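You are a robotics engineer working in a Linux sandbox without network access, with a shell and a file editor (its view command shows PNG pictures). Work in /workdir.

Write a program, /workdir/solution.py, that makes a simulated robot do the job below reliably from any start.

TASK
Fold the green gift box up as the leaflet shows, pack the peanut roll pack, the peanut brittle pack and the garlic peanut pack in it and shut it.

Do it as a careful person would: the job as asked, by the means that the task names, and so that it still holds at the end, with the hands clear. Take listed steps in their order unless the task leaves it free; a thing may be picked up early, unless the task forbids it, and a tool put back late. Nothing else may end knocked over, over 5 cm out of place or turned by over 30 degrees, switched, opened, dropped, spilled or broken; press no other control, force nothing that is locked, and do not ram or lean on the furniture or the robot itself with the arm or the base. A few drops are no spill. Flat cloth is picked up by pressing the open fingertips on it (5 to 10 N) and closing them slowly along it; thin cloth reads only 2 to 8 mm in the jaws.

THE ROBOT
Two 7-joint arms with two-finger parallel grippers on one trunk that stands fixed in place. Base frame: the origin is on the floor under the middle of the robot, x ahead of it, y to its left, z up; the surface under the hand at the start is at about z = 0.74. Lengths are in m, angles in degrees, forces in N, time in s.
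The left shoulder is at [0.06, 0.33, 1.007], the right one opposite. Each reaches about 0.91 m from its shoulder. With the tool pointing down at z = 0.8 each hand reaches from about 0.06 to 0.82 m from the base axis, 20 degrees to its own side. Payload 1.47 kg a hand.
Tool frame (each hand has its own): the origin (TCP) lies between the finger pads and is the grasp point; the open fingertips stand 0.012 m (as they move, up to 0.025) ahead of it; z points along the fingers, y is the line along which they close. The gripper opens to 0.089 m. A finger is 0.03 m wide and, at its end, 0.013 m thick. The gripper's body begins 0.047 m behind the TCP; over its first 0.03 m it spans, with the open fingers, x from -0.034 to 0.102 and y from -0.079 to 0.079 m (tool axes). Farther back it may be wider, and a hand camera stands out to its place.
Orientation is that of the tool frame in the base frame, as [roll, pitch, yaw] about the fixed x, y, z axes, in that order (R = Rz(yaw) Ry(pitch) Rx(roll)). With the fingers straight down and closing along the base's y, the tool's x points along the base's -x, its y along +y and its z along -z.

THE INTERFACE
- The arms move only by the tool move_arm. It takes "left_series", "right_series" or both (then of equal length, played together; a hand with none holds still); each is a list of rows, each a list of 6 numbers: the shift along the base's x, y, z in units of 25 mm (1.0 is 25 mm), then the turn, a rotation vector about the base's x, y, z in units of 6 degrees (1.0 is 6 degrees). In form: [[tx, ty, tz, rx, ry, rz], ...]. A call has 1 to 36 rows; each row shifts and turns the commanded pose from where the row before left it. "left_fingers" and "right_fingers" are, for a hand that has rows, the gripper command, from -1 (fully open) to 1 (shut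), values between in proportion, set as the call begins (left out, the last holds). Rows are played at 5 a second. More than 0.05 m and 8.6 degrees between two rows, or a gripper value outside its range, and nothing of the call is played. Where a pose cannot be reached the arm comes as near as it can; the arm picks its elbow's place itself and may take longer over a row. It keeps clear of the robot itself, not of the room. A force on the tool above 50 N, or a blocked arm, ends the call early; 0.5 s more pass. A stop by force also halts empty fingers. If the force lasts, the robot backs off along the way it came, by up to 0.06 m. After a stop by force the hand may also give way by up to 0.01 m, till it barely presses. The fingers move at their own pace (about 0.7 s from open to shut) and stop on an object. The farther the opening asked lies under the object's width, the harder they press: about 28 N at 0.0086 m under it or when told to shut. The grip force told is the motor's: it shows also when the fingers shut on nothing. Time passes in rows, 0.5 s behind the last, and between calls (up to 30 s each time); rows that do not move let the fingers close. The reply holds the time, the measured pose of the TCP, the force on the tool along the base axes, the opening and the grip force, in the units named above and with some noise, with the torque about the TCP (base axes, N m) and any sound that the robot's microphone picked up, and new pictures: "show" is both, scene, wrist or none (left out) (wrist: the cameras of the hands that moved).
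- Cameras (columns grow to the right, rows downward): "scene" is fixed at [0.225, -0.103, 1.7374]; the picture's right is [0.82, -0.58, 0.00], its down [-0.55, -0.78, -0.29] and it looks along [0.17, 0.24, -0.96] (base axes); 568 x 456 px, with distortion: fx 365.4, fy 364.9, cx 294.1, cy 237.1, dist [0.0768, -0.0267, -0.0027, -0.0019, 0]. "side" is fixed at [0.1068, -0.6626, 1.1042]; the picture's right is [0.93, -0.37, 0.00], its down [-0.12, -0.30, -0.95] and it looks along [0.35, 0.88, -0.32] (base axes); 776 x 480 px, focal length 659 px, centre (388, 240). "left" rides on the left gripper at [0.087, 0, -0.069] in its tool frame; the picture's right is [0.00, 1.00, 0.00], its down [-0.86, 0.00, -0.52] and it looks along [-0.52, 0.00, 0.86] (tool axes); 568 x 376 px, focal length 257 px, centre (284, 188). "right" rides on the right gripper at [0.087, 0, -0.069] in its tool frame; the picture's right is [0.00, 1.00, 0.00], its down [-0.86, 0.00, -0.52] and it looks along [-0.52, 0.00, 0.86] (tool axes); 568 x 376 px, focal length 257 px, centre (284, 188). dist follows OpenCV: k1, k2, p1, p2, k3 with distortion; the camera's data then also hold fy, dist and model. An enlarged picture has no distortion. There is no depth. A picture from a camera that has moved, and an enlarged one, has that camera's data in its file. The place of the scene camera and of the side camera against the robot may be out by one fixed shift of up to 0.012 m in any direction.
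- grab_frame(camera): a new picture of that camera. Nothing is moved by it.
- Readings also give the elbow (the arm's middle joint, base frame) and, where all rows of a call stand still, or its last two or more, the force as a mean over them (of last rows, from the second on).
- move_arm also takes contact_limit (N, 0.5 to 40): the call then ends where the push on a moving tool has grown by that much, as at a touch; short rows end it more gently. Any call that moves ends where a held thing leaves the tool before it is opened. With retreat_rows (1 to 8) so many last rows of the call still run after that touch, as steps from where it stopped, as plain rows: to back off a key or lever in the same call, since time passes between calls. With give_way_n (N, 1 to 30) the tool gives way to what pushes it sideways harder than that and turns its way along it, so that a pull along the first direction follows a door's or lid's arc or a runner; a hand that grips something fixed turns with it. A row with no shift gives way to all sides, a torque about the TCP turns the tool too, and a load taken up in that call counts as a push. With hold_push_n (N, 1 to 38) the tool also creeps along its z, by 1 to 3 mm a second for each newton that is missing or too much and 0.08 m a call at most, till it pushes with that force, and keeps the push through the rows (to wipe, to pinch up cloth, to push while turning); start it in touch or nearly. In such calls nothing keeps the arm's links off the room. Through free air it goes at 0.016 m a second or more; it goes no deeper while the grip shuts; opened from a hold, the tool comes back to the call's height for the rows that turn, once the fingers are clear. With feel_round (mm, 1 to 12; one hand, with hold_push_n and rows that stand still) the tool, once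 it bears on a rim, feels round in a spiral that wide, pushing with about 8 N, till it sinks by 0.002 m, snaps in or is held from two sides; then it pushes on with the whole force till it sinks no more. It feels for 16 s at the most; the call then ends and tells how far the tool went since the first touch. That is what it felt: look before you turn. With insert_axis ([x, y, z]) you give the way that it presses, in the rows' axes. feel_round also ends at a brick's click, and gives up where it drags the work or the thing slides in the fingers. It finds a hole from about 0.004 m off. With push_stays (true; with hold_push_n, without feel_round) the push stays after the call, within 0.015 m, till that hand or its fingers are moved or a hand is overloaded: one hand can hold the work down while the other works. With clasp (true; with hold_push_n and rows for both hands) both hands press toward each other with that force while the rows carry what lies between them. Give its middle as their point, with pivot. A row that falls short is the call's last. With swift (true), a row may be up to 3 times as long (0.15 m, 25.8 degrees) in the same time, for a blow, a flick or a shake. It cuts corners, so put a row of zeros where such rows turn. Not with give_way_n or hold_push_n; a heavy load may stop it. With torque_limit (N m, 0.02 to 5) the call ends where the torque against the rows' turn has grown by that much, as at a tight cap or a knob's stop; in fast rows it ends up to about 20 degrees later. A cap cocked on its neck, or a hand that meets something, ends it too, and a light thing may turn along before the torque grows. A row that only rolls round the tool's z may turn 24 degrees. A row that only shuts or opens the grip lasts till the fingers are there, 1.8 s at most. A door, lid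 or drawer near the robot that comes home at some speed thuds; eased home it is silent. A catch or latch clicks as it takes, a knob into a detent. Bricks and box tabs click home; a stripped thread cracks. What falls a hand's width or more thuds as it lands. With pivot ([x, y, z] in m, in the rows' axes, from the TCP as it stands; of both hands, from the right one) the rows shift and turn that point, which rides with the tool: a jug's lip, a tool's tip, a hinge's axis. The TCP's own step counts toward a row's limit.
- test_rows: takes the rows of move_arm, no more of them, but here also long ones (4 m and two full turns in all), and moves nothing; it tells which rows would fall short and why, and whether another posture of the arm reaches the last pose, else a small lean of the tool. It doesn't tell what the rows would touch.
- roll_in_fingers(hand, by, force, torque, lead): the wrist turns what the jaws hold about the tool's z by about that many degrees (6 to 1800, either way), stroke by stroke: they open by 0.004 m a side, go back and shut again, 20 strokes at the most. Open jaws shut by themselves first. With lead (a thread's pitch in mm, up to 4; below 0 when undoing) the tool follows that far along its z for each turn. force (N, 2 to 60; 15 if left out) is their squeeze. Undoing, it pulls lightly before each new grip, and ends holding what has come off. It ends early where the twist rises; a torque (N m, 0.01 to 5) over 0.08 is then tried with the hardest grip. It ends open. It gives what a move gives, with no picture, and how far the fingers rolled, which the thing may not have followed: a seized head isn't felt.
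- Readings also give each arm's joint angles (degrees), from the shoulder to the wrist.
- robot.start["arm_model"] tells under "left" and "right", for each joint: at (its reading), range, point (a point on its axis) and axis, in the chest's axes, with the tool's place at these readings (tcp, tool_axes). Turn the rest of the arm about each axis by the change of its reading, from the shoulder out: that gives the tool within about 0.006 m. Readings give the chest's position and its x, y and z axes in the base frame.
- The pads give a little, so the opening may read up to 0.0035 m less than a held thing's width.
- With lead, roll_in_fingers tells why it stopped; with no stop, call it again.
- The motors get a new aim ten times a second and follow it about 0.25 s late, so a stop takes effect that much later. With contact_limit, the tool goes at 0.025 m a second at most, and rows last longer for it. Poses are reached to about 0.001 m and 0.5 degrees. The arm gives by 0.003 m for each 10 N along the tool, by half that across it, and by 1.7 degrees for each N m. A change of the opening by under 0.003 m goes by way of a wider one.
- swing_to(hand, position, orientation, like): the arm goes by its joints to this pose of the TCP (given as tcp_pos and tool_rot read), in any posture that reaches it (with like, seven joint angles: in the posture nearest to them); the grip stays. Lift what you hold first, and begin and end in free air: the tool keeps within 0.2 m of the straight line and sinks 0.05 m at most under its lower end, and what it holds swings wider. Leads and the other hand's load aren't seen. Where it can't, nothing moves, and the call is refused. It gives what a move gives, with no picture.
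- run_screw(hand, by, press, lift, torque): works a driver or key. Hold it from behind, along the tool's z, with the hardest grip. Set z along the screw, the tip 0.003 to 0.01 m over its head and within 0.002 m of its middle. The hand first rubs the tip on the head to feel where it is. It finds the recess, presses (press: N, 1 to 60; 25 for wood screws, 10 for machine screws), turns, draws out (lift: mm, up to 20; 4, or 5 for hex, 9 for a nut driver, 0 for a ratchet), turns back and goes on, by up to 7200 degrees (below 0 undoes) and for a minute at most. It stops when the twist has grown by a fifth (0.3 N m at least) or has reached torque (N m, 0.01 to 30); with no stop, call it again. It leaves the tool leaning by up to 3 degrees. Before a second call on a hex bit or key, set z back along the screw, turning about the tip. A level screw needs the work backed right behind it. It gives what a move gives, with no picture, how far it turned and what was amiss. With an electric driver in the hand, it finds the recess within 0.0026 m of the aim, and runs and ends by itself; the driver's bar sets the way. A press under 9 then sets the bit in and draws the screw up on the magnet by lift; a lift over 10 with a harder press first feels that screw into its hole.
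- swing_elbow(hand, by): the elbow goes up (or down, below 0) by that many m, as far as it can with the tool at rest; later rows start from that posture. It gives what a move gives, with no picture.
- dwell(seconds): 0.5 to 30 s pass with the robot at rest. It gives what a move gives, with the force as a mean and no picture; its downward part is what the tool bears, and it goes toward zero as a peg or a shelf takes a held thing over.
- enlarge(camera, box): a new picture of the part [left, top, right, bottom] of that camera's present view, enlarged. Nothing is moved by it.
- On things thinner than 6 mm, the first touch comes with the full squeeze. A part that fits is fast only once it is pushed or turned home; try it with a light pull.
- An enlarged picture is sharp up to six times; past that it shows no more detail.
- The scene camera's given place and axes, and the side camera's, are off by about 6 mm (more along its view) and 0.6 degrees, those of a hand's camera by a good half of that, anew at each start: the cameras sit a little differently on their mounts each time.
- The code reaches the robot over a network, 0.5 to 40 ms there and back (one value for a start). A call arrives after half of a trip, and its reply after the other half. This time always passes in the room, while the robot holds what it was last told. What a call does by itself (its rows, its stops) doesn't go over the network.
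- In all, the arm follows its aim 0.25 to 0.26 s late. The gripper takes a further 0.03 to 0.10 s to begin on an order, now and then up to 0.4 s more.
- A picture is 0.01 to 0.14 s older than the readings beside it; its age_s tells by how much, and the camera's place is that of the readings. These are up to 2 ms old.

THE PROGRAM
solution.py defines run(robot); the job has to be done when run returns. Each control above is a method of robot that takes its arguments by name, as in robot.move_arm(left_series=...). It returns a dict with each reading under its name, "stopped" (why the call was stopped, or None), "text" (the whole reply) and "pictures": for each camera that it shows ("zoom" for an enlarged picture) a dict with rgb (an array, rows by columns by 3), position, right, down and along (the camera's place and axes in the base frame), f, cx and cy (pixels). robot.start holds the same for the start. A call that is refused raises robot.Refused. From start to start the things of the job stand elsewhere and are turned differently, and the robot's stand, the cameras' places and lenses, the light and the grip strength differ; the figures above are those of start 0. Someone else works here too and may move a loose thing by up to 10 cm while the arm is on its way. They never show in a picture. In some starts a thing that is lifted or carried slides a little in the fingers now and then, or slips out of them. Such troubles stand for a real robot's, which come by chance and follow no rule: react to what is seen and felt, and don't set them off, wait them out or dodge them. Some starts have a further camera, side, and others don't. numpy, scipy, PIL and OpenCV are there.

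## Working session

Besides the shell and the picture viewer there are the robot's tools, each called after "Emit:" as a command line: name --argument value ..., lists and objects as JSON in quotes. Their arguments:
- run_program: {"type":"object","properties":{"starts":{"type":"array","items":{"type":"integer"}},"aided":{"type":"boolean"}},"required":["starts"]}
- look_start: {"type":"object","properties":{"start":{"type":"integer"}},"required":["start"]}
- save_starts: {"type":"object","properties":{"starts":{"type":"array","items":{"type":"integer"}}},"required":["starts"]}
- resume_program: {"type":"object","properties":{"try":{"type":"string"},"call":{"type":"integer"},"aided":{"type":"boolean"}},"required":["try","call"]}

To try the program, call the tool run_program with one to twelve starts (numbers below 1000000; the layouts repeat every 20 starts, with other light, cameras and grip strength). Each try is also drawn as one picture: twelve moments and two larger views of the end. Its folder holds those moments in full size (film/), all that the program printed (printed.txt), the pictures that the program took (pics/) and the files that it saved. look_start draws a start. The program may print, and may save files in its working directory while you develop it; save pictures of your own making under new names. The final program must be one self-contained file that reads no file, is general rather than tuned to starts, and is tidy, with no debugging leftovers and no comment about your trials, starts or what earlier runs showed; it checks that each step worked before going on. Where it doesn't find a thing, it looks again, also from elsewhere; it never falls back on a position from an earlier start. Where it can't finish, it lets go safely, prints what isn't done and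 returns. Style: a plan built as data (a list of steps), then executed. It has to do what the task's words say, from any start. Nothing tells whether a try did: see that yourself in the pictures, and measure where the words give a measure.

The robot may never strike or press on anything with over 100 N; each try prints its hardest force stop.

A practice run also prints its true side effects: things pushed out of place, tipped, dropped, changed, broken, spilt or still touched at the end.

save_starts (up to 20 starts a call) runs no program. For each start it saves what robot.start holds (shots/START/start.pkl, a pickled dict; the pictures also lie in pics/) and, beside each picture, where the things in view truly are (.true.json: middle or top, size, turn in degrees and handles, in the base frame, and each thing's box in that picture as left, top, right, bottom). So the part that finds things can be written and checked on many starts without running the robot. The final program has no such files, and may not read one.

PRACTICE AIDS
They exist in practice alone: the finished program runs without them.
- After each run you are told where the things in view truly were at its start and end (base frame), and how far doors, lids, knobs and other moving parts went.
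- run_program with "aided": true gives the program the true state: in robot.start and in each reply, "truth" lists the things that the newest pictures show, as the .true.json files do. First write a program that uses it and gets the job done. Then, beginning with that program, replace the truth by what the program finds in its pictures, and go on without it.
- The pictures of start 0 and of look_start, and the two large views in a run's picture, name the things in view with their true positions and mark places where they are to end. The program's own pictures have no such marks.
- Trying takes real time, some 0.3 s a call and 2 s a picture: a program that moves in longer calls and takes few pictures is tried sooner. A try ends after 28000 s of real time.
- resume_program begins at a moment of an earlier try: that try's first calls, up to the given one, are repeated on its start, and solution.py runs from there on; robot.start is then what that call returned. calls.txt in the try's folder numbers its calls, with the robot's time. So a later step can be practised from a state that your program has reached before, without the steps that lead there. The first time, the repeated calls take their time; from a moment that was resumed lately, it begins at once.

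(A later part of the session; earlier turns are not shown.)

View /workdir/v/m.png

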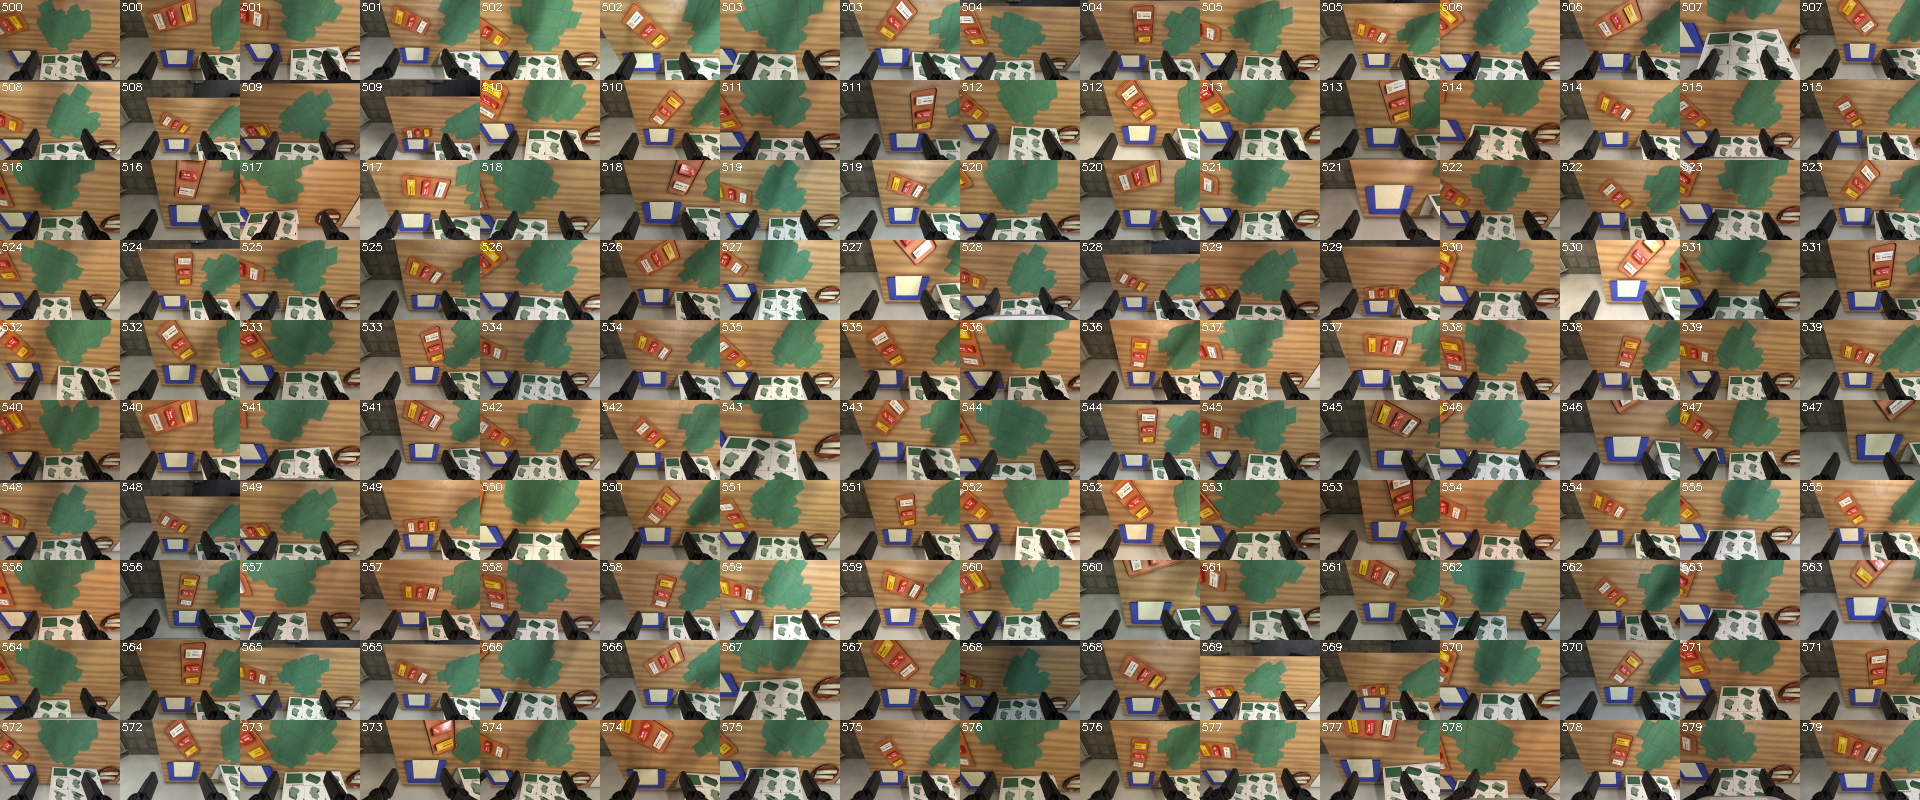

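```bash
cd /workdir; ls dev/n; wc -l dev/n/*.py solution.py; cat dev/n/final.sh
```

```text
aid.py
b.sh
bench.py
costs.py
ed.py
final.sh
folds.py
head.py
job.py
main0.py
mkdata.py
model.py
place.py
plantest.py
rectify.py
rig.py
shape.py
sight.py
surveys.pk
tfit.py
truth.pk
vt.py
   112 dev/n/aid.py
    25 dev/n/bench.py
    18 dev/n/costs.py
     9 dev/n/ed.py
   642 dev/n/folds.py
    48 dev/n/head.py
   250 dev/n/job.py
   138 dev/n/main0.py
    19 dev/n/mkdata.py
    31 dev/n/model.py
   170 dev/n/place.py
    28 dev/n/plantest.py
    15 dev/n/rectify.py
   279 dev/n/rig.py
    80 dev/n/shape.py
   321 dev/n/sight.py
    25 dev/n/tfit.py
    23 dev/n/vt.py
  1758 solution.py
  3991 total
#!/bin/bash
cd /workdir/dev/n
cat head.py rig.py shape.py folds.py place.py sight.py job.py | grep -vE '^\s+(job|self)\.peek\(' | python3 -c "
import sys,re
s=sys.stdin.read()
s=re.sub(r'\n{4,}','\n\n\n',s).rstrip()+'\n'
open('/workdir/solution.py','w').write(s)"
cd /workdir; python3 -c "import solution" && awk 'length>120{print FNR": "length}' solution.py; grep -nE "peek|SAY|LOG" solution.py; wc solution.py
python3 - <<'PY'
import ast,re
s=open('/workdir/solution.py').read(); t=ast.parse(s)
names=[n.name for n in ast.walk(t) if isinstance(n,(ast.FunctionDef,ast.ClassDef))]+[x.id for n in t.body if isinstance(n,ast.Assign) for tg in n.targets for x in ast.walk(tg) if isinstance(x,ast.Name)]
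print('unused:',[n for n in names if len(re.findall(r'\b'+n+r'\b',s))<2])
PY
```

```bash
cd /workdir; cat dev/n/head.py dev/n/rig.py
```

```text
"""Folds the gift box as its leaflet shows, packs the three snack packs and shuts the lid.

Lengths are in m and angles in degrees. The box frame has its origin on the table under the middle of the
box's floor, x toward the box's right side and y toward its lid.
"""
import re
from collections import Counter, namedtuple
from functools import partial

import cv2
import numpy as np
from scipy import ndimage, optimize
from scipy.spatial.transform import Rotation

TABLE = 0.74
HANDS = ('left', 'right')
SIGN = {'left': -1, 'right': 1}
OTHER = {'left': 'right', 'right': 'left'}


class Halt(Exception):
    """A move or a step did not go as it should."""


def vec(*values):
    return np.array(values, float)


def sin(angle):
    return np.sin(np.radians(angle))


def cos(angle):
    return np.cos(np.radians(angle))


def wrap(angle):
    return (angle + 180) % 360 - 180


def turn(vector):
    return Rotation.from_rotvec(vector, degrees=True).as_matrix()


def about_z(angle):
    return turn([0, 0, angle])


# ---------------------------------------------------------------- hands

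# point: where `tip` (a point in the tool frame) goes; az: the side that the camera is on;
# lean: which way the wrist leans, and how far
TIP = (0, 0, 0.0244)
Pose = namedtuple('Pose', 'point az lean tip', defaults=((0, 0), TIP))
WORLD = (0.0, 0.0, 0.0)
FULL_OPENING = 0.0889
MIDDLE_AZ = {'left': -35.0, 'right': -325.0}
SHOULDER = {hand: vec(0.06, -0.33 * s, 1.007 - TABLE) for hand, s in SIGN.items()}
EASY_POSTURE = [-55, 35, 70, 115, -35, 65]
HIGH = 0.28
SHORT = 'a pose is out of reach'
IN_THE_WAY = 'a finger does not get down to the bare table'
TIP_CORNERS = np.array([(x, y, z) for x in (-0.015, 0.015)
                        for y, z in ((-0.0075, 0), (0.0075, 0), (-0.013, -0.0044), (0.013, -0.0044))])


def reach_of_tips(opening):
    """How far the fingertips stand ahead of the TCP."""
    return float(np.interp(opening, [0, 0.011, 0.022, 0.04, 0.055, 0.07, 0.08, 0.089],
                           [0.0244, 0.0249, 0.0248, 0.0238, 0.022, 0.0187, 0.0158, 0.0122]))


def between_tips(opening):
    return 0, 0, reach_of_tips(opening)


def attitude(az, lean):
    return turn([-lean[1], lean[0], 0]) @ about_z(az) @ np.diag([1.0, -1, -1])


def az_and_lean(axes):
    up = -axes[:, 2]
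    across = np.hypot(up[0], up[1])
    lean = up[:2] / max(across, 1e-9) * np.degrees(np.arctan2(across, up[2]))
    side = turn([lean[1], -lean[0], 0]) @ axes[:, 0]
    return np.degrees(np.arctan2(side[1], side[0])), lean


def wrist_roll(hand, az, ahead, left):
    """About what the last joint reads when the hand is that far ahead and to the left of its shoulder."""
    roll = az - np.degrees(np.arctan2(left, ahead))
    return roll if hand == 'left' else -360 - roll


def sided(hand, point, az=-90, lean=(0, 0), tip=TIP):
    """A pose given for the right hand, mirrored if the hand is the left one."""
    s = SIGN[hand]
    return Pose((s * point[0], point[1], point[2]), az if s > 0 else 180 - az, (s * lean[0], lean[1]),
                (tip[0], s * tip[1], tip[2]))


def touching(point, normal, az, lean):
    """The shut fingertips against a card whose middle plane goes through the point."""
    normal = np.asarray(normal, float)
    ahead = np.max(TIP_CORNERS @ attitude(az, lean).T @ -normal)
    return Pose(np.asarray(point) + normal * (ahead + 0.00075), az, lean)


def shifted(pose, *shift):
    return pose._replace(point=np.add(pose.point, shift))


def backed(pose, distance):
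    return shifted(pose, *attitude(pose.az, pose.lean)[:, 2] * -distance)


def at_height(pose, height):
    return pose._replace(point=(pose.point[0], pose.point[1], height))


class Rig:
    """Moves the hands through poses given in `frame` (x, y, yaw) and keeps the last readings."""

    def __init__(self, robot):
        self.robot, self.reply = robot, robot.start
        self.frame = WORLD
        self.clicks, self.trail = 0, []
        self.openings = dict.fromkeys(HANDS, FULL_OPENING)
        self.aim = {hand: (None, MIDDLE_AZ[hand], None) for hand in HANDS}
        for hand in HANDS:
            self.take_measured(hand)

    def call(self, control, **arguments):
        try:
            self.reply = getattr(self.robot, control)(**arguments)
        except self.robot.Refused as refusal:
            raise Halt(f'{control} was refused: {refusal}') from refusal
        self.clicks += sum(line.count('click') for line in self.reply['text'].split('\n') if 'heard' in line)
        return self.reply

    def picture(self, hand):
        return self.robot.grab_frame(camera=hand)['pictures'][hand]

    def tool(self, hand):
        return (np.array(self.reply[hand + '_tcp_pos']),
                Rotation.from_euler('xyz', self.reply[hand + '_tool_rot'], degrees=True).as_matrix())

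    def take_measured(self, hand):
        """Makes the measured pose the one that the next move starts from."""
        position, axes = self.tool(hand)
        az, lean = az_and_lean(axes)
        near = self.aim[hand][1]
        self.aim[hand] = (position, near + wrap(az - near), lean)

    def force(self, hand):
        return about_z(-self.frame[2]) @ np.array(self.reply[hand + '_ft_force'])

    def opening(self, hand):
        return self.reply[hand + '_gripper_width']

    def measured(self, hand, tip=TIP):
        position, axes = self.tool(hand)
        return about_z(-self.frame[2]) @ (position + axes @ np.array(tip) - vec(*self.frame[:2], TABLE))

    def present(self, hand):
        """The pose that the hand was last sent to."""
        position, az, lean = self.aim[hand]
        return self.local(Pose(position + attitude(az, lean) @ np.array(TIP) - vec(0, 0, TABLE), az, lean))

    def local(self, pose):
        """A pose whose x and y are those of the base, in the present frame."""
        back = about_z(-self.frame[2])
        return Pose(back @ (pose.point - vec(*self.frame[:2], 0)), pose.az - self.frame[2],
                    back[:2, :2] @ np.asarray(pose.lean, float), pose.tip)

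    def _in_base(self, hand, pose):
        axes = about_z(self.frame[2])
        az = MIDDLE_AZ[hand] + wrap(pose.az + self.frame[2] - MIDDLE_AZ[hand])
        return (vec(*self.frame[:2], TABLE) + axes @ np.asarray(pose.point, float), az,
                axes[:2, :2] @ np.asarray(pose.lean, float), np.asarray(pose.tip, float))

    def _track(self, paths, step, spin):
        """The aims row by row; both hands reach their n-th pose together."""
        track, legs = {hand: [self.aim[hand]] for hand in paths}, []
        for leg in range(max(map(len, paths.values()))):
            ends, count = {}, 1
            for hand, path in paths.items():
                position, az, lean = track[hand][-1]
                goal, goal_az, goal_lean, tip = self._in_base(hand, path[min(leg, len(path) - 1)])
                start = position + attitude(az, lean) @ tip
                ends[hand] = (start, az, lean, goal, goal_az, goal_lean, tip)
                count = max(count, np.linalg.norm(goal - start) / step,
                            np.linalg.norm(goal - attitude(goal_az, goal_lean) @ tip - position) / 0.04,
                            (abs(goal_az - az) + np.linalg.norm(goal_lean - lean)) / spin)
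            count = int(np.ceil(count - 1e-6))
            legs += [leg] * count
            for hand, (start, az, lean, goal, goal_az, goal_lean, tip) in ends.items():
                for k in np.arange(1, count + 1) / count:
                    now_az, now_lean = az + k * (goal_az - az), lean + k * (goal_lean - lean)
                    track[hand].append((start + k * (goal - start) - attitude(now_az, now_lean) @ tip,
                                        now_az, now_lean))
        return track, legs

    @staticmethod
    def _row(before, after):
        swing = Rotation.from_matrix(attitude(*after[1:]) @ attitude(*before[1:]).T).as_rotvec(degrees=True)
        return [float(value) for value in np.r_[(after[0] - before[0]) / 0.025, swing / 6]]

    def _play(self, track, grip, **options):
        """One call along the aims; returns how many rows were done and, if not all, why."""
        count = len(next(iter(track.values()))) - 1
        series = {hand + '_series': [self._row(aims[i], aims[i + 1]) for i in range(count)]
                  for hand, aims in track.items()}
        fingers = {hand + '_fingers': float(np.clip(1 - 2 * opening / FULL_OPENING, -1, 1))
                   for hand, opening in grip.items()}
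        reply = self.call('move_arm', **series, **fingers, **options)
        self.openings.update(grip)
        trouble = reply['stopped'] or (SHORT if 'out of reach' in reply['text'] else None)
        rows = [int(row) for row in re.findall(r'(?:in|can:) row (\d+)', reply['text'])]
        done = min(rows + [count]) - 1 if trouble else count
        for hand, aims in track.items():
            self.aim[hand] = aims[done]
            if trouble:
                self.take_measured(hand)
        return done, trouble

    def move(self, paths, step=0.03, spin=8.0, grip=None, rest=0, trim=False, exact=True, **options):
        """Plays {hand: pose or poses}; `step` and `spin` are the most that a row may shift and turn.

        `rest` still rows at the end give a mean force, and `trim` takes out the arm's error in free air.
        Returns whether a contact limit ended the move.
        """
        paths = {hand: [path] if isinstance(path, Pose) else list(path) for hand, path in paths.items()}
        track, legs = self._track(paths, step, spin)
        for _ in range(max(rest, 2 * trim)):
            legs.append(legs[-1])
            for aims in track.values():
                aims.append(aims[-1])
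        for first in range(0, len(legs), 36):
            part, before = {hand: aims[first:first + 37] for hand, aims in track.items()}, dict(self.openings)
            done, trouble = self._play(part, grip or {}, **options)
            self.trail.append(({hand: aims[:done + 1] for hand, aims in part.items()}, before))
            if not trouble:
                continue
            if 'left the tool' in trouble:
                remaining = {hand: path[min(legs[first + done], len(path) - 1):] for hand, path in paths.items()}
                return self.move(remaining, step, spin, None, rest, trim, exact, **options)
            if trouble != SHORT and 'contact_limit' in options:
                return True
            if trouble != SHORT or exact:
                raise Halt(trouble)
            return False
        if trim:
            for hand in paths:
                self.take_measured(hand)
        return False

    def retrace(self):
        """Backs out of a step the way the hands came, opening them wherever they had closed."""
        while self.trail:
            track, openings = self.trail.pop()
            grip = {hand: openings[hand] for hand in track if openings[hand] > self.openings[hand]}
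            _, trouble = self._play({hand: ([self.aim[hand]] + aims[::-1])[:37] for hand, aims in track.items()}, grip)
            if trouble and 'left the tool' not in trouble:
                self.trail.clear()

    def grip(self, **openings):
        self.move({hand: self.present(hand) for hand in openings}, grip=openings)

    def hover(self, poses, grip, height=0.17, over=0.012):
        """Brings the hands over their poses from above and stops `over` short of them."""
        for hand, pose in poses.items():
            here = self.present(hand)
            if here.point[2] > HIGH - 0.02 and abs(self._in_base(hand, pose)[1] - self.aim[hand][1]) > 75:
                self.swing(hand, Pose(here.point, pose.az))
        self.move({hand: at_height(pose, max(height, pose.point[2] + over)) for hand, pose in poses.items()},
                  step=0.04, grip=grip, exact=False)
        self.move({hand: shifted(pose, 0, 0, over) for hand, pose in poses.items()}, trim=True)

    def ease_wrist(self, hand):
        """Lowers the elbow if the wrist is nearly straight, where the arm is too stiff to bear on the table."""
        if abs(self.reply[hand + '_joint angles'][5]) < 45:
            pose = self.present(hand)
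            self.call('swing_elbow', hand=hand, by=-0.08)
            self.take_measured(hand)
            self.move({hand: pose}, trim=True)

    def swing(self, hand, pose):
        """Goes to a pose high above the table by the joints, in a posture with the elbow up and outward."""
        point, az, lean, tip = self._in_base(hand, pose)
        axes = attitude(az, lean)
        roll = wrist_roll(hand, az, *(point - SHOULDER[hand])[:2])
        self.call('swing_to', hand=hand, position=(point - axes @ tip).tolist(),
                  like=EASY_POSTURE + [float(np.clip(roll + 28, -170, 170))],
                  orientation=Rotation.from_matrix(axes).as_euler('xyz', degrees=True).tolist())
        self.aim[hand] = (point, az, lean)
        self.take_measured(hand)
        self.trail.clear()

    def gather(self, poses):
        """Brings the open hands to poses high above the table, with both arms in an easy posture."""
        self.withdraw(*poses, height=0.23)
        paths = {}
        for hand, pose in poses.items():
            here = self.present(hand)
            far = abs(self._in_base(hand, pose)[1] - self.aim[hand][1]) > 75
            paths[hand] = Pose(pose.point, here.az) if far else pose
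        self.move(paths, step=0.04, exact=False, grip=dict.fromkeys(poses, FULL_OPENING))
        for hand, pose in poses.items():
            joints = self.reply[hand + '_joint angles']
            astray = np.linalg.norm(self.measured(hand) - pose.point) > 0.02
            if paths[hand] is not pose or astray or min(joints[1], joints[5]) < 10 or abs(joints[0] + 55) > 65:
                self.swing(hand, pose)
        self.trail.clear()

    def withdraw(self, *hands, height=0.17):
        """Draws the fingers straight back and lifts the hands."""
        paths = {}
        for hand in hands:
            pose = self.present(hand)
            if pose.point[2] < height - 0.005:
                back = backed(pose, 0.03)
                paths[hand] = [back, at_height(back, max(height, back.point[2]))]
        if paths:
            self.move(paths, step=0.02, exact=False)
```

```bash
cd /workdir; cat dev/n/job.py
```

```text
# ---------------------------------------------------------------- the job

SURVEY = [{'left': Pose((0.42, 0.32, 0.32), 195), 'right': Pose((0.42, -0.04, 0.32), 165)},
          {'left': Pose((0.47, 0.32, HIGH), 0), 'right': Pose((0.47, -0.04, HIGH), 0)}]
PACK_LOOKOUTS = [Pose((x, y, HIGH), az) for x, y, az in (
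    (0.42, -0.22, 175), (0.55, -0.27, 180), (0.33, -0.3, 170), (0.42, -0.02, 150), (0.47, -0.2, 0))]

EARS = [3 + i for i, name in enumerate(HINGES) if name.endswith('ear')]


class Job:
    """What is known of the box and the table. A fold notes in `box` the angles that it should leave behind,
    and `look` puts those that the cameras show in their place."""

    def __init__(self, robot):
        self.rig = Rig(robot)
        self.box = dict.fromkeys(HINGES, 0.0)
        self.cameras = {hand: Camera() for hand in HANDS}
        self.seen = self.leaflet = self.free = self.room = None
        self.handled, self.stowed = set(), set()
        self.closed_up = self.lid_home = False
        self.failed_carries, self.shunned, self.attempts = [], [], Counter()

    def locked(self, hand):
        return self.box[hand + ' top'] > 75 and self.box[hand + ' outer'] > 80

    def view(self, hand):
        rig = self.rig
        return View(hand, rig.picture(hand), rig.tool(hand), rig.opening(hand), self.cameras[hand], self.leaflet)

    def views_from(self, poses):
        for _ in range(3):
            try:
                self.rig.gather({hand: self.rig.local(pose) for hand, pose in poses.items()})
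                return [self.view(hand) for hand in poses]
            except Halt as halt:
                print(f'Lifting the hands to look: {halt}.')
        raise Halt('the hands do not get to where they can see the table')

    def views_of_box(self):
        """Pictures from two opposite corners, so that every edge is seen from two sides."""
        middle = np.clip(self.rig.frame[:2], (0.42, -0.02), (0.53, 0.25))
        sides = {hand: vec(cos(az), sin(az)) for hand, az in LOOK_FROM.items()}
        return self.views_from({hand: Pose((*middle + 0.15 * side, 0.31), LOOK_FROM[hand], 5 * side)
                                for hand, side in sides.items()})

    def note(self, state):
        self.seen = state
        self.rig.frame = (state[0], state[1], wrap(state[2] + 60) - 60)
        self.box.update(zip(HINGES, state[3:]))

    def map_table(self, views):
        self.free = free_table(views, self.seen, self.free)
        self.room = room_in(self.free)

    def survey(self):
        """Finds the flat blank, learns from it how the cameras sit, and maps the free part of the table."""
        flat, doubt = np.zeros(3 + len(HINGES)), np.r_[1, 1, 90, np.full(len(HINGES), 0.3)]
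        for hand, pose in SURVEY[0].items():
            self.rig.swing(hand, pose)
        for _ in range(3):
            views = [view for poses in SURVEY for view in self.views_from(poses)]
            state, _ = best_fit(views, likely_places(views, flat), flat, doubt)
            self.note(state)
            views += self.views_of_box()
            for _ in range(2):
                state, share = fine_fit(views, state, np.r_[state[:3], flat[3:]], doubt, calibrate=True)
            if share > 0.85:
                self.note(state)
                self.leaflet = Leaflet(views, state)
                self.map_table(views)
                for hand, camera in self.cameras.items():
                    camera.balance([view for view in views if view.hand == hand])
                self.peek('survey', views, share)
                return
            self.cameras = {hand: Camera() for hand in HANDS}
        raise Halt('the flat box is nowhere to be seen')

    def doubt(self):
        """How far the box's place and each of its angles may be from what is expected."""
        doubt = {name: 1 if name.endswith('top') else 10 for name in HINGES}
        for hand in filter(self.locked, HANDS):
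            doubt.update({name: 1 for name in HINGES if name.startswith(hand) and not name.endswith('wing')},
                         front=2, back=4)
        return np.r_[0.01, 0.01, 5, list(doubt.values())]

    def look(self):
        expected, doubt = np.r_[self.rig.frame, list(self.box.values())], self.doubt()
        guesses = [expected, self.seen]
        views = self.views_of_box()
        state, share = best_fit(views, guesses, expected, doubt)
        self.peek('look', views, share, state, expected)
        for poses in SURVEY:
            if share > 0.6:
                break
            views += self.views_from(poses)
            places = [place for guess in guesses for place in likely_places(views, guess)[:2]]
            state, share = best_fit(views, [state] + places, expected, doubt)
            self.peek('again', views, share, state, expected)
        if share < 0.45:
            raise Halt('the box does not stand on the table in any shape that I know')
        if np.linalg.norm(state[:2] - expected[:2]) > 0.015:
            # Ears hardly show in the pictures, but one that jams pushes the box along.
            state[EARS] = np.minimum(state[EARS], self.seen[EARS])
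        self.note(state)
        self.map_table(views)
        if self.handled and self.box['lid'] < 20:
            self.stowed = self.handled & packs_inside(views, self.rig.frame)

    def search_for(self, name):
        for pose in PACK_LOOKOUTS:
            pack = find_pack(self.views_from({'right': pose})[0], name)
            if pack:
                return pack
        raise Halt(f'the {name} pack is nowhere to be seen')

    def carry_for(self, stage, gain):
        return best_carry(self.room, stage, self.rig.frame, self.box, gain, self.failed_carries, self.shunned)


def carry(job, stage, gain):
    edges, way = job.carry_for(stage, gain)
    job.failed_carries.append(edges)
    if edges is None:
        carry_by_wall(job.rig, job.box, way)
    else:
        carry_flat(job.rig, edges, way)
    job.failed_carries.pop()


# needs: steps that are seen to before each attempt; a step that is not `vital` may stay undone
Step = namedtuple('Step', 'name act done needs tries vital', defaults=((), 4, True))


def placing(stage, purpose, gain=3):
    return Step(f'move the box to a handy place for {purpose}', partial(carry, stage=stage, gain=gain),
                lambda job: job.carry_for(stage, gain) is None, tries=7, vital=False)


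def past(**angles):
    """A test whether any of the named hinges is folded past its angle."""
    return lambda job: any(job.box[name.replace('_', ' ')] > angle for name, angle in angles.items())


def wall_steps():
    in_reach = placing(WALLS_STAGE, 'the long walls', 20)
    handle = Step('stand the tuck flap up', raise_tuck, past(tuck=40))
    return [placing(WALLS_STAGE, 'the long walls'),
            Step('raise the front wall', raise_front, past(front=70), [in_reach], 5),
            Step('raise the back wall', swing_back, past(back=35), [in_reach, handle]),
            Step('crease the back wall', press_back,
                 lambda job: job.attempts['crease the back wall'] and job.box['back'] > 66, [in_reach])]


def ear_step(hand):
    return Step(f'fold the {hand} ears in', partial(fold_ears, hand=hand),
                lambda job: min(job.box[f'{hand} front ear'], job.box[f'{hand} back ear']) >= EAR_IN,
                [placing(SIDES_STAGE, 'the sides', 20)])


def side_step(hand):
    handle = Step(f'stand the {hand} inner wall up', partial(lift_flap, hand=hand),
                  lambda job: sum(job.box[f'{hand} {part}'] for part in ('outer', 'top', 'inner')) > 36)
    return Step(f'raise the {hand} outer wall', partial(raise_side, hand=hand), past(**{f'{hand}_outer': 36}),
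                [placing(SIDES_STAGE, 'the sides', 20), handle])


def roll_step(hand):
    return Step(f'roll the {hand} inner wall over till its tabs click', partial(roll_side, hand=hand),
                lambda job: job.locked(hand), [placing(ROLL_STAGE[hand], f'the {hand} tabs')], 3)


def pack_step(name, *needs):
    return Step(f'put the {name} pack in the box', partial(stow_pack, name=name), lambda job: name in job.stowed,
                [placing(LID_STAGE, 'packing', 20), *needs], 6)


def ready_to_shut(job):
    """Whether the flap is folded and the lid leans back; less will do with each attempt."""
    slack = 4 * job.attempts['fold the tuck flap']
    return job.box['tuck'] > 63 - slack and job.box['back'] + job.box['lid'] < 72 + slack


def wide_open(job):
    """Whether the lid stands so that it can be shut, or at least so that its flap can be folded."""
    return ready_to_shut(job) or job.box['back'] + job.box['lid'] < (102 if job.box['tuck'] < 40 else 80)


def lid_steps():
    in_reach = placing(LID_STAGE, 'the lid', 20)
    wings = [Step(f'fold the {hand} lid wing', partial(fold_wing, hand=hand), past(**{f'{hand}_wing': 82}), [in_reach])
             for hand in ('right', 'left')]
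    tuck = Step('fold the tuck flap', fold_tuck, ready_to_shut, [in_reach])
    reopen = Step('open the lid again', open_lid, wide_open, tries=5)
    shut = Step('shut the lid', shut_lid, past(lid=65), [reopen, *wings, tuck, in_reach])
    press = Step('press the lid home', press_lid, lambda job: job.lid_home and shut.done(job), [shut], 2)
    return [*wings, tuck, shut, press]


PLAN = [
    *wall_steps(),
    placing(SIDES_STAGE, 'the sides'),
    ear_step('left'), ear_step('right'),
    side_step('left'), side_step('right'),
    roll_step('right'), roll_step('left'),
    placing(LID_STAGE, 'packing'),
    pack_step('roll'), pack_step('brittle'),
    pack_step('garlic', Step('push the packs together', close_up, lambda job: job.closed_up, tries=2, vital=False)),
    *lid_steps(),
]


def carry_out(job, step):
    """Tries a step till the cameras show it done."""
    while not step.done(job):
        if job.attempts[step.name] >= step.tries:
            if step.vital:
                raise Halt(f'I could not {step.name}')
            return
        for need in step.needs:
            carry_out(job, need)
        job.attempts[step.name] += 1
        job.peek('begin', step.name)
        try:
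            step.act(job)
        except Halt as halt:
            print(f'Trying to {step.name}: {halt}.')
            if str(halt) in (SHORT, IN_THE_WAY):
                job.shunned.append(job.rig.frame)
            job.peek('halt')
            job.rig.retrace()
        job.look()


def run(robot):
    job, left_to_do = Job(robot), list(PLAN)
    try:
        job.survey()
        while left_to_do:
            carry_out(job, left_to_do[0])
            left_to_do.pop(0)
            job.shunned.clear()
        print('The box is folded, packed and shut.')
    except Halt as halt:
        print(f'Stopped: {halt}. Not done: ' + '; '.join(step.name for step in left_to_do if step.vital) + '.')
        try:
            job.rig.grip(left=0.05, right=0.05)
            job.rig.withdraw(*HANDS, height=HIGH)
        except Halt as halt:
            print(f'The hands could not be lifted clear: {halt}.')
```

```bash
cd /workdir; cat dev/n/sight.py
```

```text
# ---------------------------------------------------------------- seeing

CAMERA_DOUBT = vec(0.003, 0.003, 0.007, 0.4, 0.4, 0.4)
LID = 3 + HINGES.index('lid')
CARD_COLOUR = vec(0.67, 1, 0.735)


def ramp(value, low, high):
    return np.clip((value - low) / (high - low), 0, 1)


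def sample(image, pixels):
    flat = pixels.reshape(-1, 2)
    return ndimage.map_coordinates(image, [flat[:, 1], flat[:, 0]], order=1, mode='nearest').reshape(pixels.shape[:-1])


def fill(image, polygon):
    cv2.fillPoly(image, [np.round(16 * np.clip(polygon, -5e3, 5e3)).astype(np.int32)], 1, shift=4)


class Camera:
    """How a hand's camera sits on its mount, as a shift and a turn, and the gains that take out its colour cast."""

    def __init__(self):
        self.error, self.gains = np.zeros(6), np.ones(3)

    def balance(self, views):
        card = np.median(np.concatenate([view.colours[view.green > 0.9] for view in views]), axis=0)
        self.gains = CARD_COLOUR * card[1] / card


class View:
    """A picture of a hand's camera."""

    def __init__(self, hand, picture, tool, opening, camera, leaflet):
        self.hand, self.error = hand, camera.error
        self.position, self.focal = np.array(picture['position']), picture['f']
        self.axes = np.array([picture['right'], picture['down'], picture['along']])
        self.middle = vec(picture['cx'], picture['cy']) - 0.5
        self.colours = cv2.GaussianBlur((picture['rgb'] * camera.gains).astype(np.float32), (0, 0), 0.7)
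        red, green, blue = np.moveaxis(self.colours, 2, 0)
        total = red + green + blue + 10
        self.tint, self.brightness = green - red, total / 3
        self.chroma = np.log((self.colours[..., :2] + 4) / (self.colours[..., 1:] + 4))
        self.green = ramp(self.tint / total, 0.03, 0.08) * ramp((green - blue) / total, 0, 0.04)
        self.clear = self._clear_of_fingers(tool, opening)
        self.prints = leaflet.prints_in(self) if leaflet else np.zeros_like(self.green)
        evidence = self.green * (1 - self.prints) - self.clear * (1 - self.green)
        self.evidence = cv2.resize(evidence, None, fx=0.5, fy=0.5, interpolation=cv2.INTER_AREA)

    def _clear_of_fingers(self, tool, opening):
        hidden = np.zeros(self.green.shape, np.uint8)
        for side in (-1, 1):
            finger = [(x, side * (opening / 2 + y), z) for x in (-0.018, 0.018) for y, z in (
                (-0.004, reach_of_tips(opening) + 0.003), (0.016, reach_of_tips(opening) + 0.003),
                (-0.004, -0.03), (0.018, -0.015), (0.04, -0.03))]
            fill(hidden, cv2.convexHull(self.pixels(tool[0] + np.array(finger) @ tool[1].T).astype(np.float32))[:, 0])
        hidden[[0, 1, -2, -1]] = hidden[:, [0, 1, -2, -1]] = 1
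        return 1 - hidden

    def pixels(self, points, error=None):
        error = self.error if error is None else error
        seen = (points - self.position) @ (turn(error[3:]) @ self.axes).T + error[:3]
        return self.middle + self.focal * seen[..., :2] / np.maximum(seen[..., 2:], 0.01)

    def on_plane(self, pixels, point, normal):
        """The points that the pixels show of a plane whose normal points to the camera's side."""
        axes = turn(self.error[3:]) @ self.axes
        origin = self.position - self.error[:3] @ axes
        rays = np.c_[(pixels - self.middle) / self.focal, np.ones(len(pixels))] @ axes
        return origin + rays * ((point - origin) @ normal / np.minimum(rays @ normal, -1e-3))[:, None]

    def on_level(self, pixels, height):
        return self.on_plane(pixels, vec(0, 0, TABLE + height), vec(0, 0, 1))

    def past_box(self, state):
        """The pixels that neither the box nor a finger hides."""
        return self.clear * (1 - cv2.dilate(self.silhouette(self.pixels(CORNERS.at(state)), 1), np.ones((9, 9))))

    def silhouette(self, corners, scale):
        image = np.zeros((int(self.green.shape[0] * scale), int(self.green.shape[1] * scale)), np.uint8)
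        for polygon in np.split((corners + 0.5) * scale - 0.5, CORNERS.breaks):
            fill(image, polygon)
        return image

    def overlap(self, states):
        """For each state, the green pixels less the other ones that the box would cover."""
        return np.array([4 * cv2.sumElems(self.evidence * self.silhouette(corners, 0.5))[0]
                         for corners in self.pixels(CORNERS.at(states))])

    def outline(self, state, reach):
        """The marks of the rim that lie on the silhouette, the way out at each, and where the green ends there."""
        pixels = self.pixels(RIM.at(state))
        ahead = self.pixels(RIM_AHEAD.at(state)) - pixels
        length = np.linalg.norm(ahead, axis=1, keepdims=True)
        out = ahead[:, ::-1] * (1, -1) / np.maximum(length, 1e-9)
        cover = self.silhouette(self.pixels(CORNERS.at(state)), 4)

        def across(image, steps, scale=1):
            return sample(image, (pixels[:, None] + np.asarray(steps)[:, None] * out[:, None] + 0.5) * scale - 0.5)

        out = out * np.where(across(cover, [2], 4) > 0, -1, 1)
        which = np.flatnonzero((across(cover, [0.5, 1.5, 3, 4.5], 4).max(axis=1) == 0) & (length[:, 0] > 0.1)
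                               & (across(cover, [-1, -2.5], 4).min(axis=1) > 0)
                               & (across(self.clear, [-2, 3]).min(axis=1) > 0)
                               & (across(self.prints, [0, 3]).max(axis=1) < 0.5))
        pixels, out = pixels[which], out[which]
        steps = np.arange(-reach - 2, reach + 2.1, 0.5)
        green = across(self.green, steps)
        drop = np.minimum(green[:, :-8], green[:, 2:-6]) - np.maximum(green[:, 7:-1], green[:, 8:])
        best = np.argmax(drop - 0.03 * np.abs(steps[4:-4]), axis=1)
        pixels = pixels + steps[4 + best][:, None] * out
        found = (drop[np.arange(len(best)), best] > 0.6) & (sample(self.prints, pixels) < 0.5)
        steps = np.arange(-2.5, 2.6, 0.5)
        slope = np.maximum(-np.diff(across(self.tint, steps), axis=1), 1e-6) ** 2
        pixels = pixels + (slope @ (steps[1:] - 0.25) / slope.sum(axis=1))[:, None] * out
        return which, out, pixels, found


class Leaflet:
    """Where the leaflet leans behind the box, and its green prints, which must not be taken for the box."""

    CELL, HALF_WIDTH, LEAN = 0.003, 0.42, 35

    def __init__(self, views, state):
        greens = [view.green * view.past_box(state) for view in views]
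        cells = np.mgrid[:110, :280].transpose(1, 2, 0) * self.CELL - (0, self.HALF_WIDTH)

        def projected(place, step):
            foot, axes = self.plane(place)
            points = foot + cells[::step, ::step] @ axes[:2]
            return np.array([sample(green, view.pixels(points)) for view, green in zip(views, greens)])

        def accord(place):
            seen = projected(place, 3)
            return (np.sum(seen.sum(axis=0) ** 2) - np.sum(seen ** 2)) / (seen.sum() + 50)

        x, yaw = max(((x, yaw) for x in np.arange(0.6, 0.9, 0.01) for yaw in range(-12, 13, 3)), key=accord)
        self.place = max(((x + dx, yaw + k) for dx in np.linspace(-0.006, 0.006, 5) for k in range(-2, 3)), key=accord)
        self.prints = cv2.dilate(ramp(projected(self.place, 1).max(axis=0), 0, 0.2), np.ones((5, 5)))

    def plane(self, place):
        """A point of the foot, and the directions up the sheet, along the foot and out of the sheet."""
        axes = np.array([(sin(self.LEAN), 0, cos(self.LEAN)), (0, 1, 0), (-cos(self.LEAN), 0, sin(self.LEAN))])
        return vec(place[0], 0.2, TABLE), axes @ about_z(place[1]).T

    def prints_in(self, view):
        foot, axes = self.plane(self.place)
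        rows, columns = np.indices(view.green.shape).reshape(2, -1)
        cells = ((view.on_plane(np.c_[columns, rows], foot, axes[2]) - foot) @ axes[:2].T + (0, self.HALF_WIDTH))
        return ndimage.map_coordinates(self.prints, cells.T / self.CELL, order=1).reshape(view.green.shape)


def merit(views, states, expected, doubt):
    strange = np.minimum(((states - expected) / doubt) ** 2, 9).sum(axis=1)
    return sum(view.overlap(states) for view in views) - 20 * strange


def rough_fit(views, state, expected, doubt):
    """Turns one hinge at a time, and shifts the box, so that its silhouettes cover the most green."""
    def varied(i, values):
        states = np.tile(state, (len(values), 1))
        states[:, i] = values
        return states[np.argmax(merit(views, states, expected, doubt))]

    for span in (1, 0.4):
        for i in (0, 1, 2, 0, 1):
            state = varied(i, state[i] + span * np.linspace(-1, 1, 11) * (15 if i == 2 else 0.025))
        for i in 3 + np.flatnonzero(doubt[3:] > 4):
            anywhere, nearby = np.r_[state[i], np.arange(-24, 145, 8)], state[i] + np.arange(-16, 17, 4)
            state = varied(i, anywhere if span == 1 else nearby)
    return state


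def fine_fit(views, state, expected, doubt, calibrate=False):
    """Draws the silhouettes onto the edges of the green; returns the state and the share of them that it explains.

    With `calibrate`, the errors of the cameras are fitted too.
    """
    size = len(state)
    errors = {view.hand: view.error for view in views} if calibrate else {}
    values = np.concatenate([state, *errors.values()])
    expected = np.concatenate([expected, np.zeros(6 * len(errors))])
    doubt = np.concatenate([doubt, np.tile(CAMERA_DOUBT, len(errors))])
    nudge = np.r_[1e-4, 1e-4, np.full(size - 2, 0.05), np.tile(CAMERA_DOUBT / 20, len(errors))]
    for reach, spread in ((10, 5), (8, 3), (6, 2), (4, 1.2), (3, 0.8), (3, 0.8), (3, 0.8)):
        rows, gaps, marks = [], [], 0
        for view in views:
            which, out, edge, found = view.outline(values[:size], reach)
            marks += len(which)
            which, out, edge = which[found], out[found], edge[found]
            points = RIM.at(values[:size] + np.r_[np.zeros((1, size)), np.diag(nudge[:size])], which)
            offsets = np.sum((view.pixels(points) - edge) * out, axis=-1)
            row = np.zeros((len(which), len(values)))
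            row[:, :size] = (offsets[1:] - offsets[0]).T
            for k, step in enumerate(np.diag(CAMERA_DOUBT / 20) if calibrate else []):
                column = size + 6 * list(errors).index(view.hand) + k
                row[:, column] = np.sum((view.pixels(points[0], view.error + step) - edge) * out, axis=1) - offsets[0]
            rows.append(row / nudge)
            gaps.append(offsets[0])
        rows, gaps = np.concatenate(rows), np.concatenate(gaps)
        trust = 0.5 / (1 + (gaps / spread) ** 2) ** 2
        pull = 1 / (doubt ** 2 + (values - expected) ** 2 / 4)
        values = values - np.linalg.solve(rows.T @ (rows * trust[:, None]) + np.diag(pull),
                                          rows.T @ (trust * gaps) + pull * (values - expected))
        for error, fitted in zip(errors.values(), values[size:].reshape(-1, 6)):
            error[:] = fitted
    return values[:size], np.count_nonzero(np.abs(gaps) < 1.5) / max(marks, 60)


def likely_places(views, state):
    """Tries the box all over the table and returns the few places where it would cover the most green."""
    shape = INSIDE.at(np.r_[0, 0, 0, state[3:]])
    grid = np.array([(x, y, 0) for x in np.arange(0.24, 0.75, 0.015) for y in np.arange(-0.25, 0.55, 0.015)])
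    places = []
    for yaw in range(-180, 180, 10):
        points = grid[:, None] + shape @ about_z(yaw).T
        greens = sum(sample(view.evidence, view.pixels(points) / 2).sum(axis=1) for view in views)
        places.append(np.r_[grid[np.argmax(greens), :2], yaw, state[3:]])
    scores = sum(view.overlap(np.array(places)) for view in views)
    peaks = np.flatnonzero(scores == ndimage.maximum_filter1d(scores, 5, mode='wrap'))
    return [places[i] for i in sorted(peaks, key=lambda i: -scores[i])[:4]]


def best_fit(views, guesses, expected, doubt):
    """The best of the fits begun from each of the guesses, and the share of its outline that the pictures show."""
    fits = []
    for guess in guesses:
        rough = rough_fit(views, guess, guess, doubt)
        # A lid that has gone into the box has no outline to keep it from being drawn back to the guess.
        anchor = np.where((np.arange(len(guess)) == LID) & (rough > 60), np.minimum(rough, 94), guess)
        state, share = fine_fit(views, rough, anchor, doubt)
        fits.append((merit(views, state[None], expected, doubt)[0] * (1 + 0.1 * share), state, share))
    return max(fits, key=lambda fit: fit[0])[1:]


TRAY_FLOOR = 0.004
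ON_EDGE = (PACK_SIZE[0], PACK_SIZE[2], PACK_SIZE[1])
CUBE = np.array([(x, y, z) for x in (-0.5, 0.5) for y in (-0.5, 0.5) for z in (0, 1)])
Pack = namedtuple('Pack', 'foot yaw size match')


def pack_colour(view, name):
    """The pixels in the colour of a pack: the roll is yellow, the brittle red and the garlic peanuts white."""
    hue, saturation, _ = np.moveaxis(cv2.cvtColor(view.colours, cv2.COLOR_RGB2HSV), 2, 0)
    mask = {'roll': (hue > 36) & (hue < 66) & (saturation > 0.3),
            'brittle': (np.abs(wrap(hue + 4)) < 15) & (saturation > 0.4),
            'garlic': (saturation < 0.25) & (view.brightness > 80)}[name]
    mask = cv2.medianBlur((mask & (view.brightness > 30)).astype(np.uint8), 3)
    return cv2.morphologyEx(mask, cv2.MORPH_CLOSE, np.ones((5, 5)))


def shared_area(first, second):
    """The share of two convex outlines' joint area that lies in both."""
    common = cv2.intersectConvexConvex(first, second)[0]
    return common / (cv2.contourArea(first) + cv2.contourArea(second) - common)


def find_pack(view, name):
    """The patch of the pack's colour that has its shape best, lying flat or on its edge; None if there is none."""
    fits = []
    for patch in cv2.findContours(pack_colour(view, name), cv2.RETR_EXTERNAL, cv2.CHAIN_APPROX_SIMPLE)[0]:
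        patch = cv2.convexHull(patch).astype(np.float32)
        middle, sides, angle = cv2.minAreaRect(1000 * view.on_level(patch[:, 0], 0.015)[:, :2].astype(np.float32))
        if not (28 < min(sides) < 85 and 70 < max(sides) < 135 and 200 < middle[0] < 850 and abs(middle[1]) < 550):
            continue
        # The sides of a pack may be too dark to show its colour.
        for size, part, favour in ((PACK_SIZE, CUBE, 1), (PACK_SIZE, CUBE[1::2], 1), (ON_EDGE, CUBE, 0.85)):
            def misfit(place):
                corners = (part * size) @ about_z(place[2]).T + vec(*place[:2] / 1000, TABLE + TRAY_FLOOR)
                return -shared_area(cv2.convexHull(view.pixels(corners).astype(np.float32)), patch)

            start = vec(*middle, angle + 90 * (sides[1] > sides[0]))
            fit = optimize.minimize(misfit, start, method='Nelder-Mead', options={
                'initial_simplex': start + np.r_[np.zeros((1, 3)), 6 * np.eye(3)], 'xatol': 0.1, 'fatol': 0.001})
            fits.append(Pack(vec(*fit.x[:2] / 1000, TRAY_FLOOR), fit.x[2], size, -fit.fun * favour))
    return max((pack for pack in fits if pack.match > 0.72), key=lambda pack: pack.match, default=None)


def packs_inside(views, frame):
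    """The names of the packs that the pictures show in the box."""
    def area(view, name):
        patches = cv2.morphologyEx(pack_colour(view, name), cv2.MORPH_OPEN, np.ones((5, 5)))
        rows, columns = np.nonzero(patches & view.clear)
        points = (view.on_level(np.c_[columns, rows], 0.022) - vec(*frame[:2], 0)) @ about_z(frame[2])
        points = points[(np.abs(points[:, 0]) < 0.09) & (np.abs(points[:, 1]) < 0.055)]
        return len(np.unique(np.round(points[:, :2] / 0.004), axis=0)) * 0.004 ** 2

    return {name for name in SEATS if max(area(view, name) for view in views) > 0.3 * PACK_SIZE[0] * PACK_SIZE[1]}


def free_table(views, state, before=None):
    """For each cell of the map, whether it is bare wood or lies under the box.

    A map from `before` changes only where two pictures agree.
    """
    cells = np.stack(np.meshgrid(*map(np.arange, MAP_SHAPE), indexing='ij'), axis=-1)
    points = np.concatenate([MAP_ORIGIN + MAP_CELL * cells, np.full((*MAP_SHAPE, 1), TABLE)], axis=-1)
    box = np.zeros(MAP_SHAPE, np.uint8)
    for polygon in np.split((CORNERS.at(state)[:, :2] - MAP_ORIGIN) / MAP_CELL, CORNERS.breaks):
        fill(box, polygon[:, ::-1])
    gap = MAP_CELL * ndimage.distance_transform_edt(1 - box)
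    votes = np.zeros(MAP_SHAPE)
    for view in views:
        pixels = view.pixels(points)
        seen = sample(view.past_box(state), pixels) > 0
        chroma = np.stack([sample(view.chroma[..., k], pixels) for k in (0, 1)], axis=-1)
        beside = seen & (gap > 0.01) & (gap < 0.04)
        if np.count_nonzero(beside) > 200:
            wood = np.all(np.abs(chroma - np.median(chroma[beside], axis=0)) < (0.13, 0.17), axis=-1)
            brightness = sample(view.brightness, pixels)
            lit = brightness > (0.55 if before is None else 0.2) * np.median(brightness[beside])
            votes += seen * np.where(wood & lit, 1, -0.8)
    if before is not None:
        taken, bare = (ndimage.binary_opening(agreed, np.ones((4, 4))) for agreed in (votes < -1, votes > 1))
        return before & ~taken | bare & (before.mean(axis=1) > 0.3)[:, None]
    free = ndimage.binary_opening((votes > 0) | (gap < np.where(votes < 0, 0.008, 0.025)), np.ones((3, 3)))
    free[:np.argmax(free[:, 110:220].mean(axis=1) > 0.6)] = False
    return free
```

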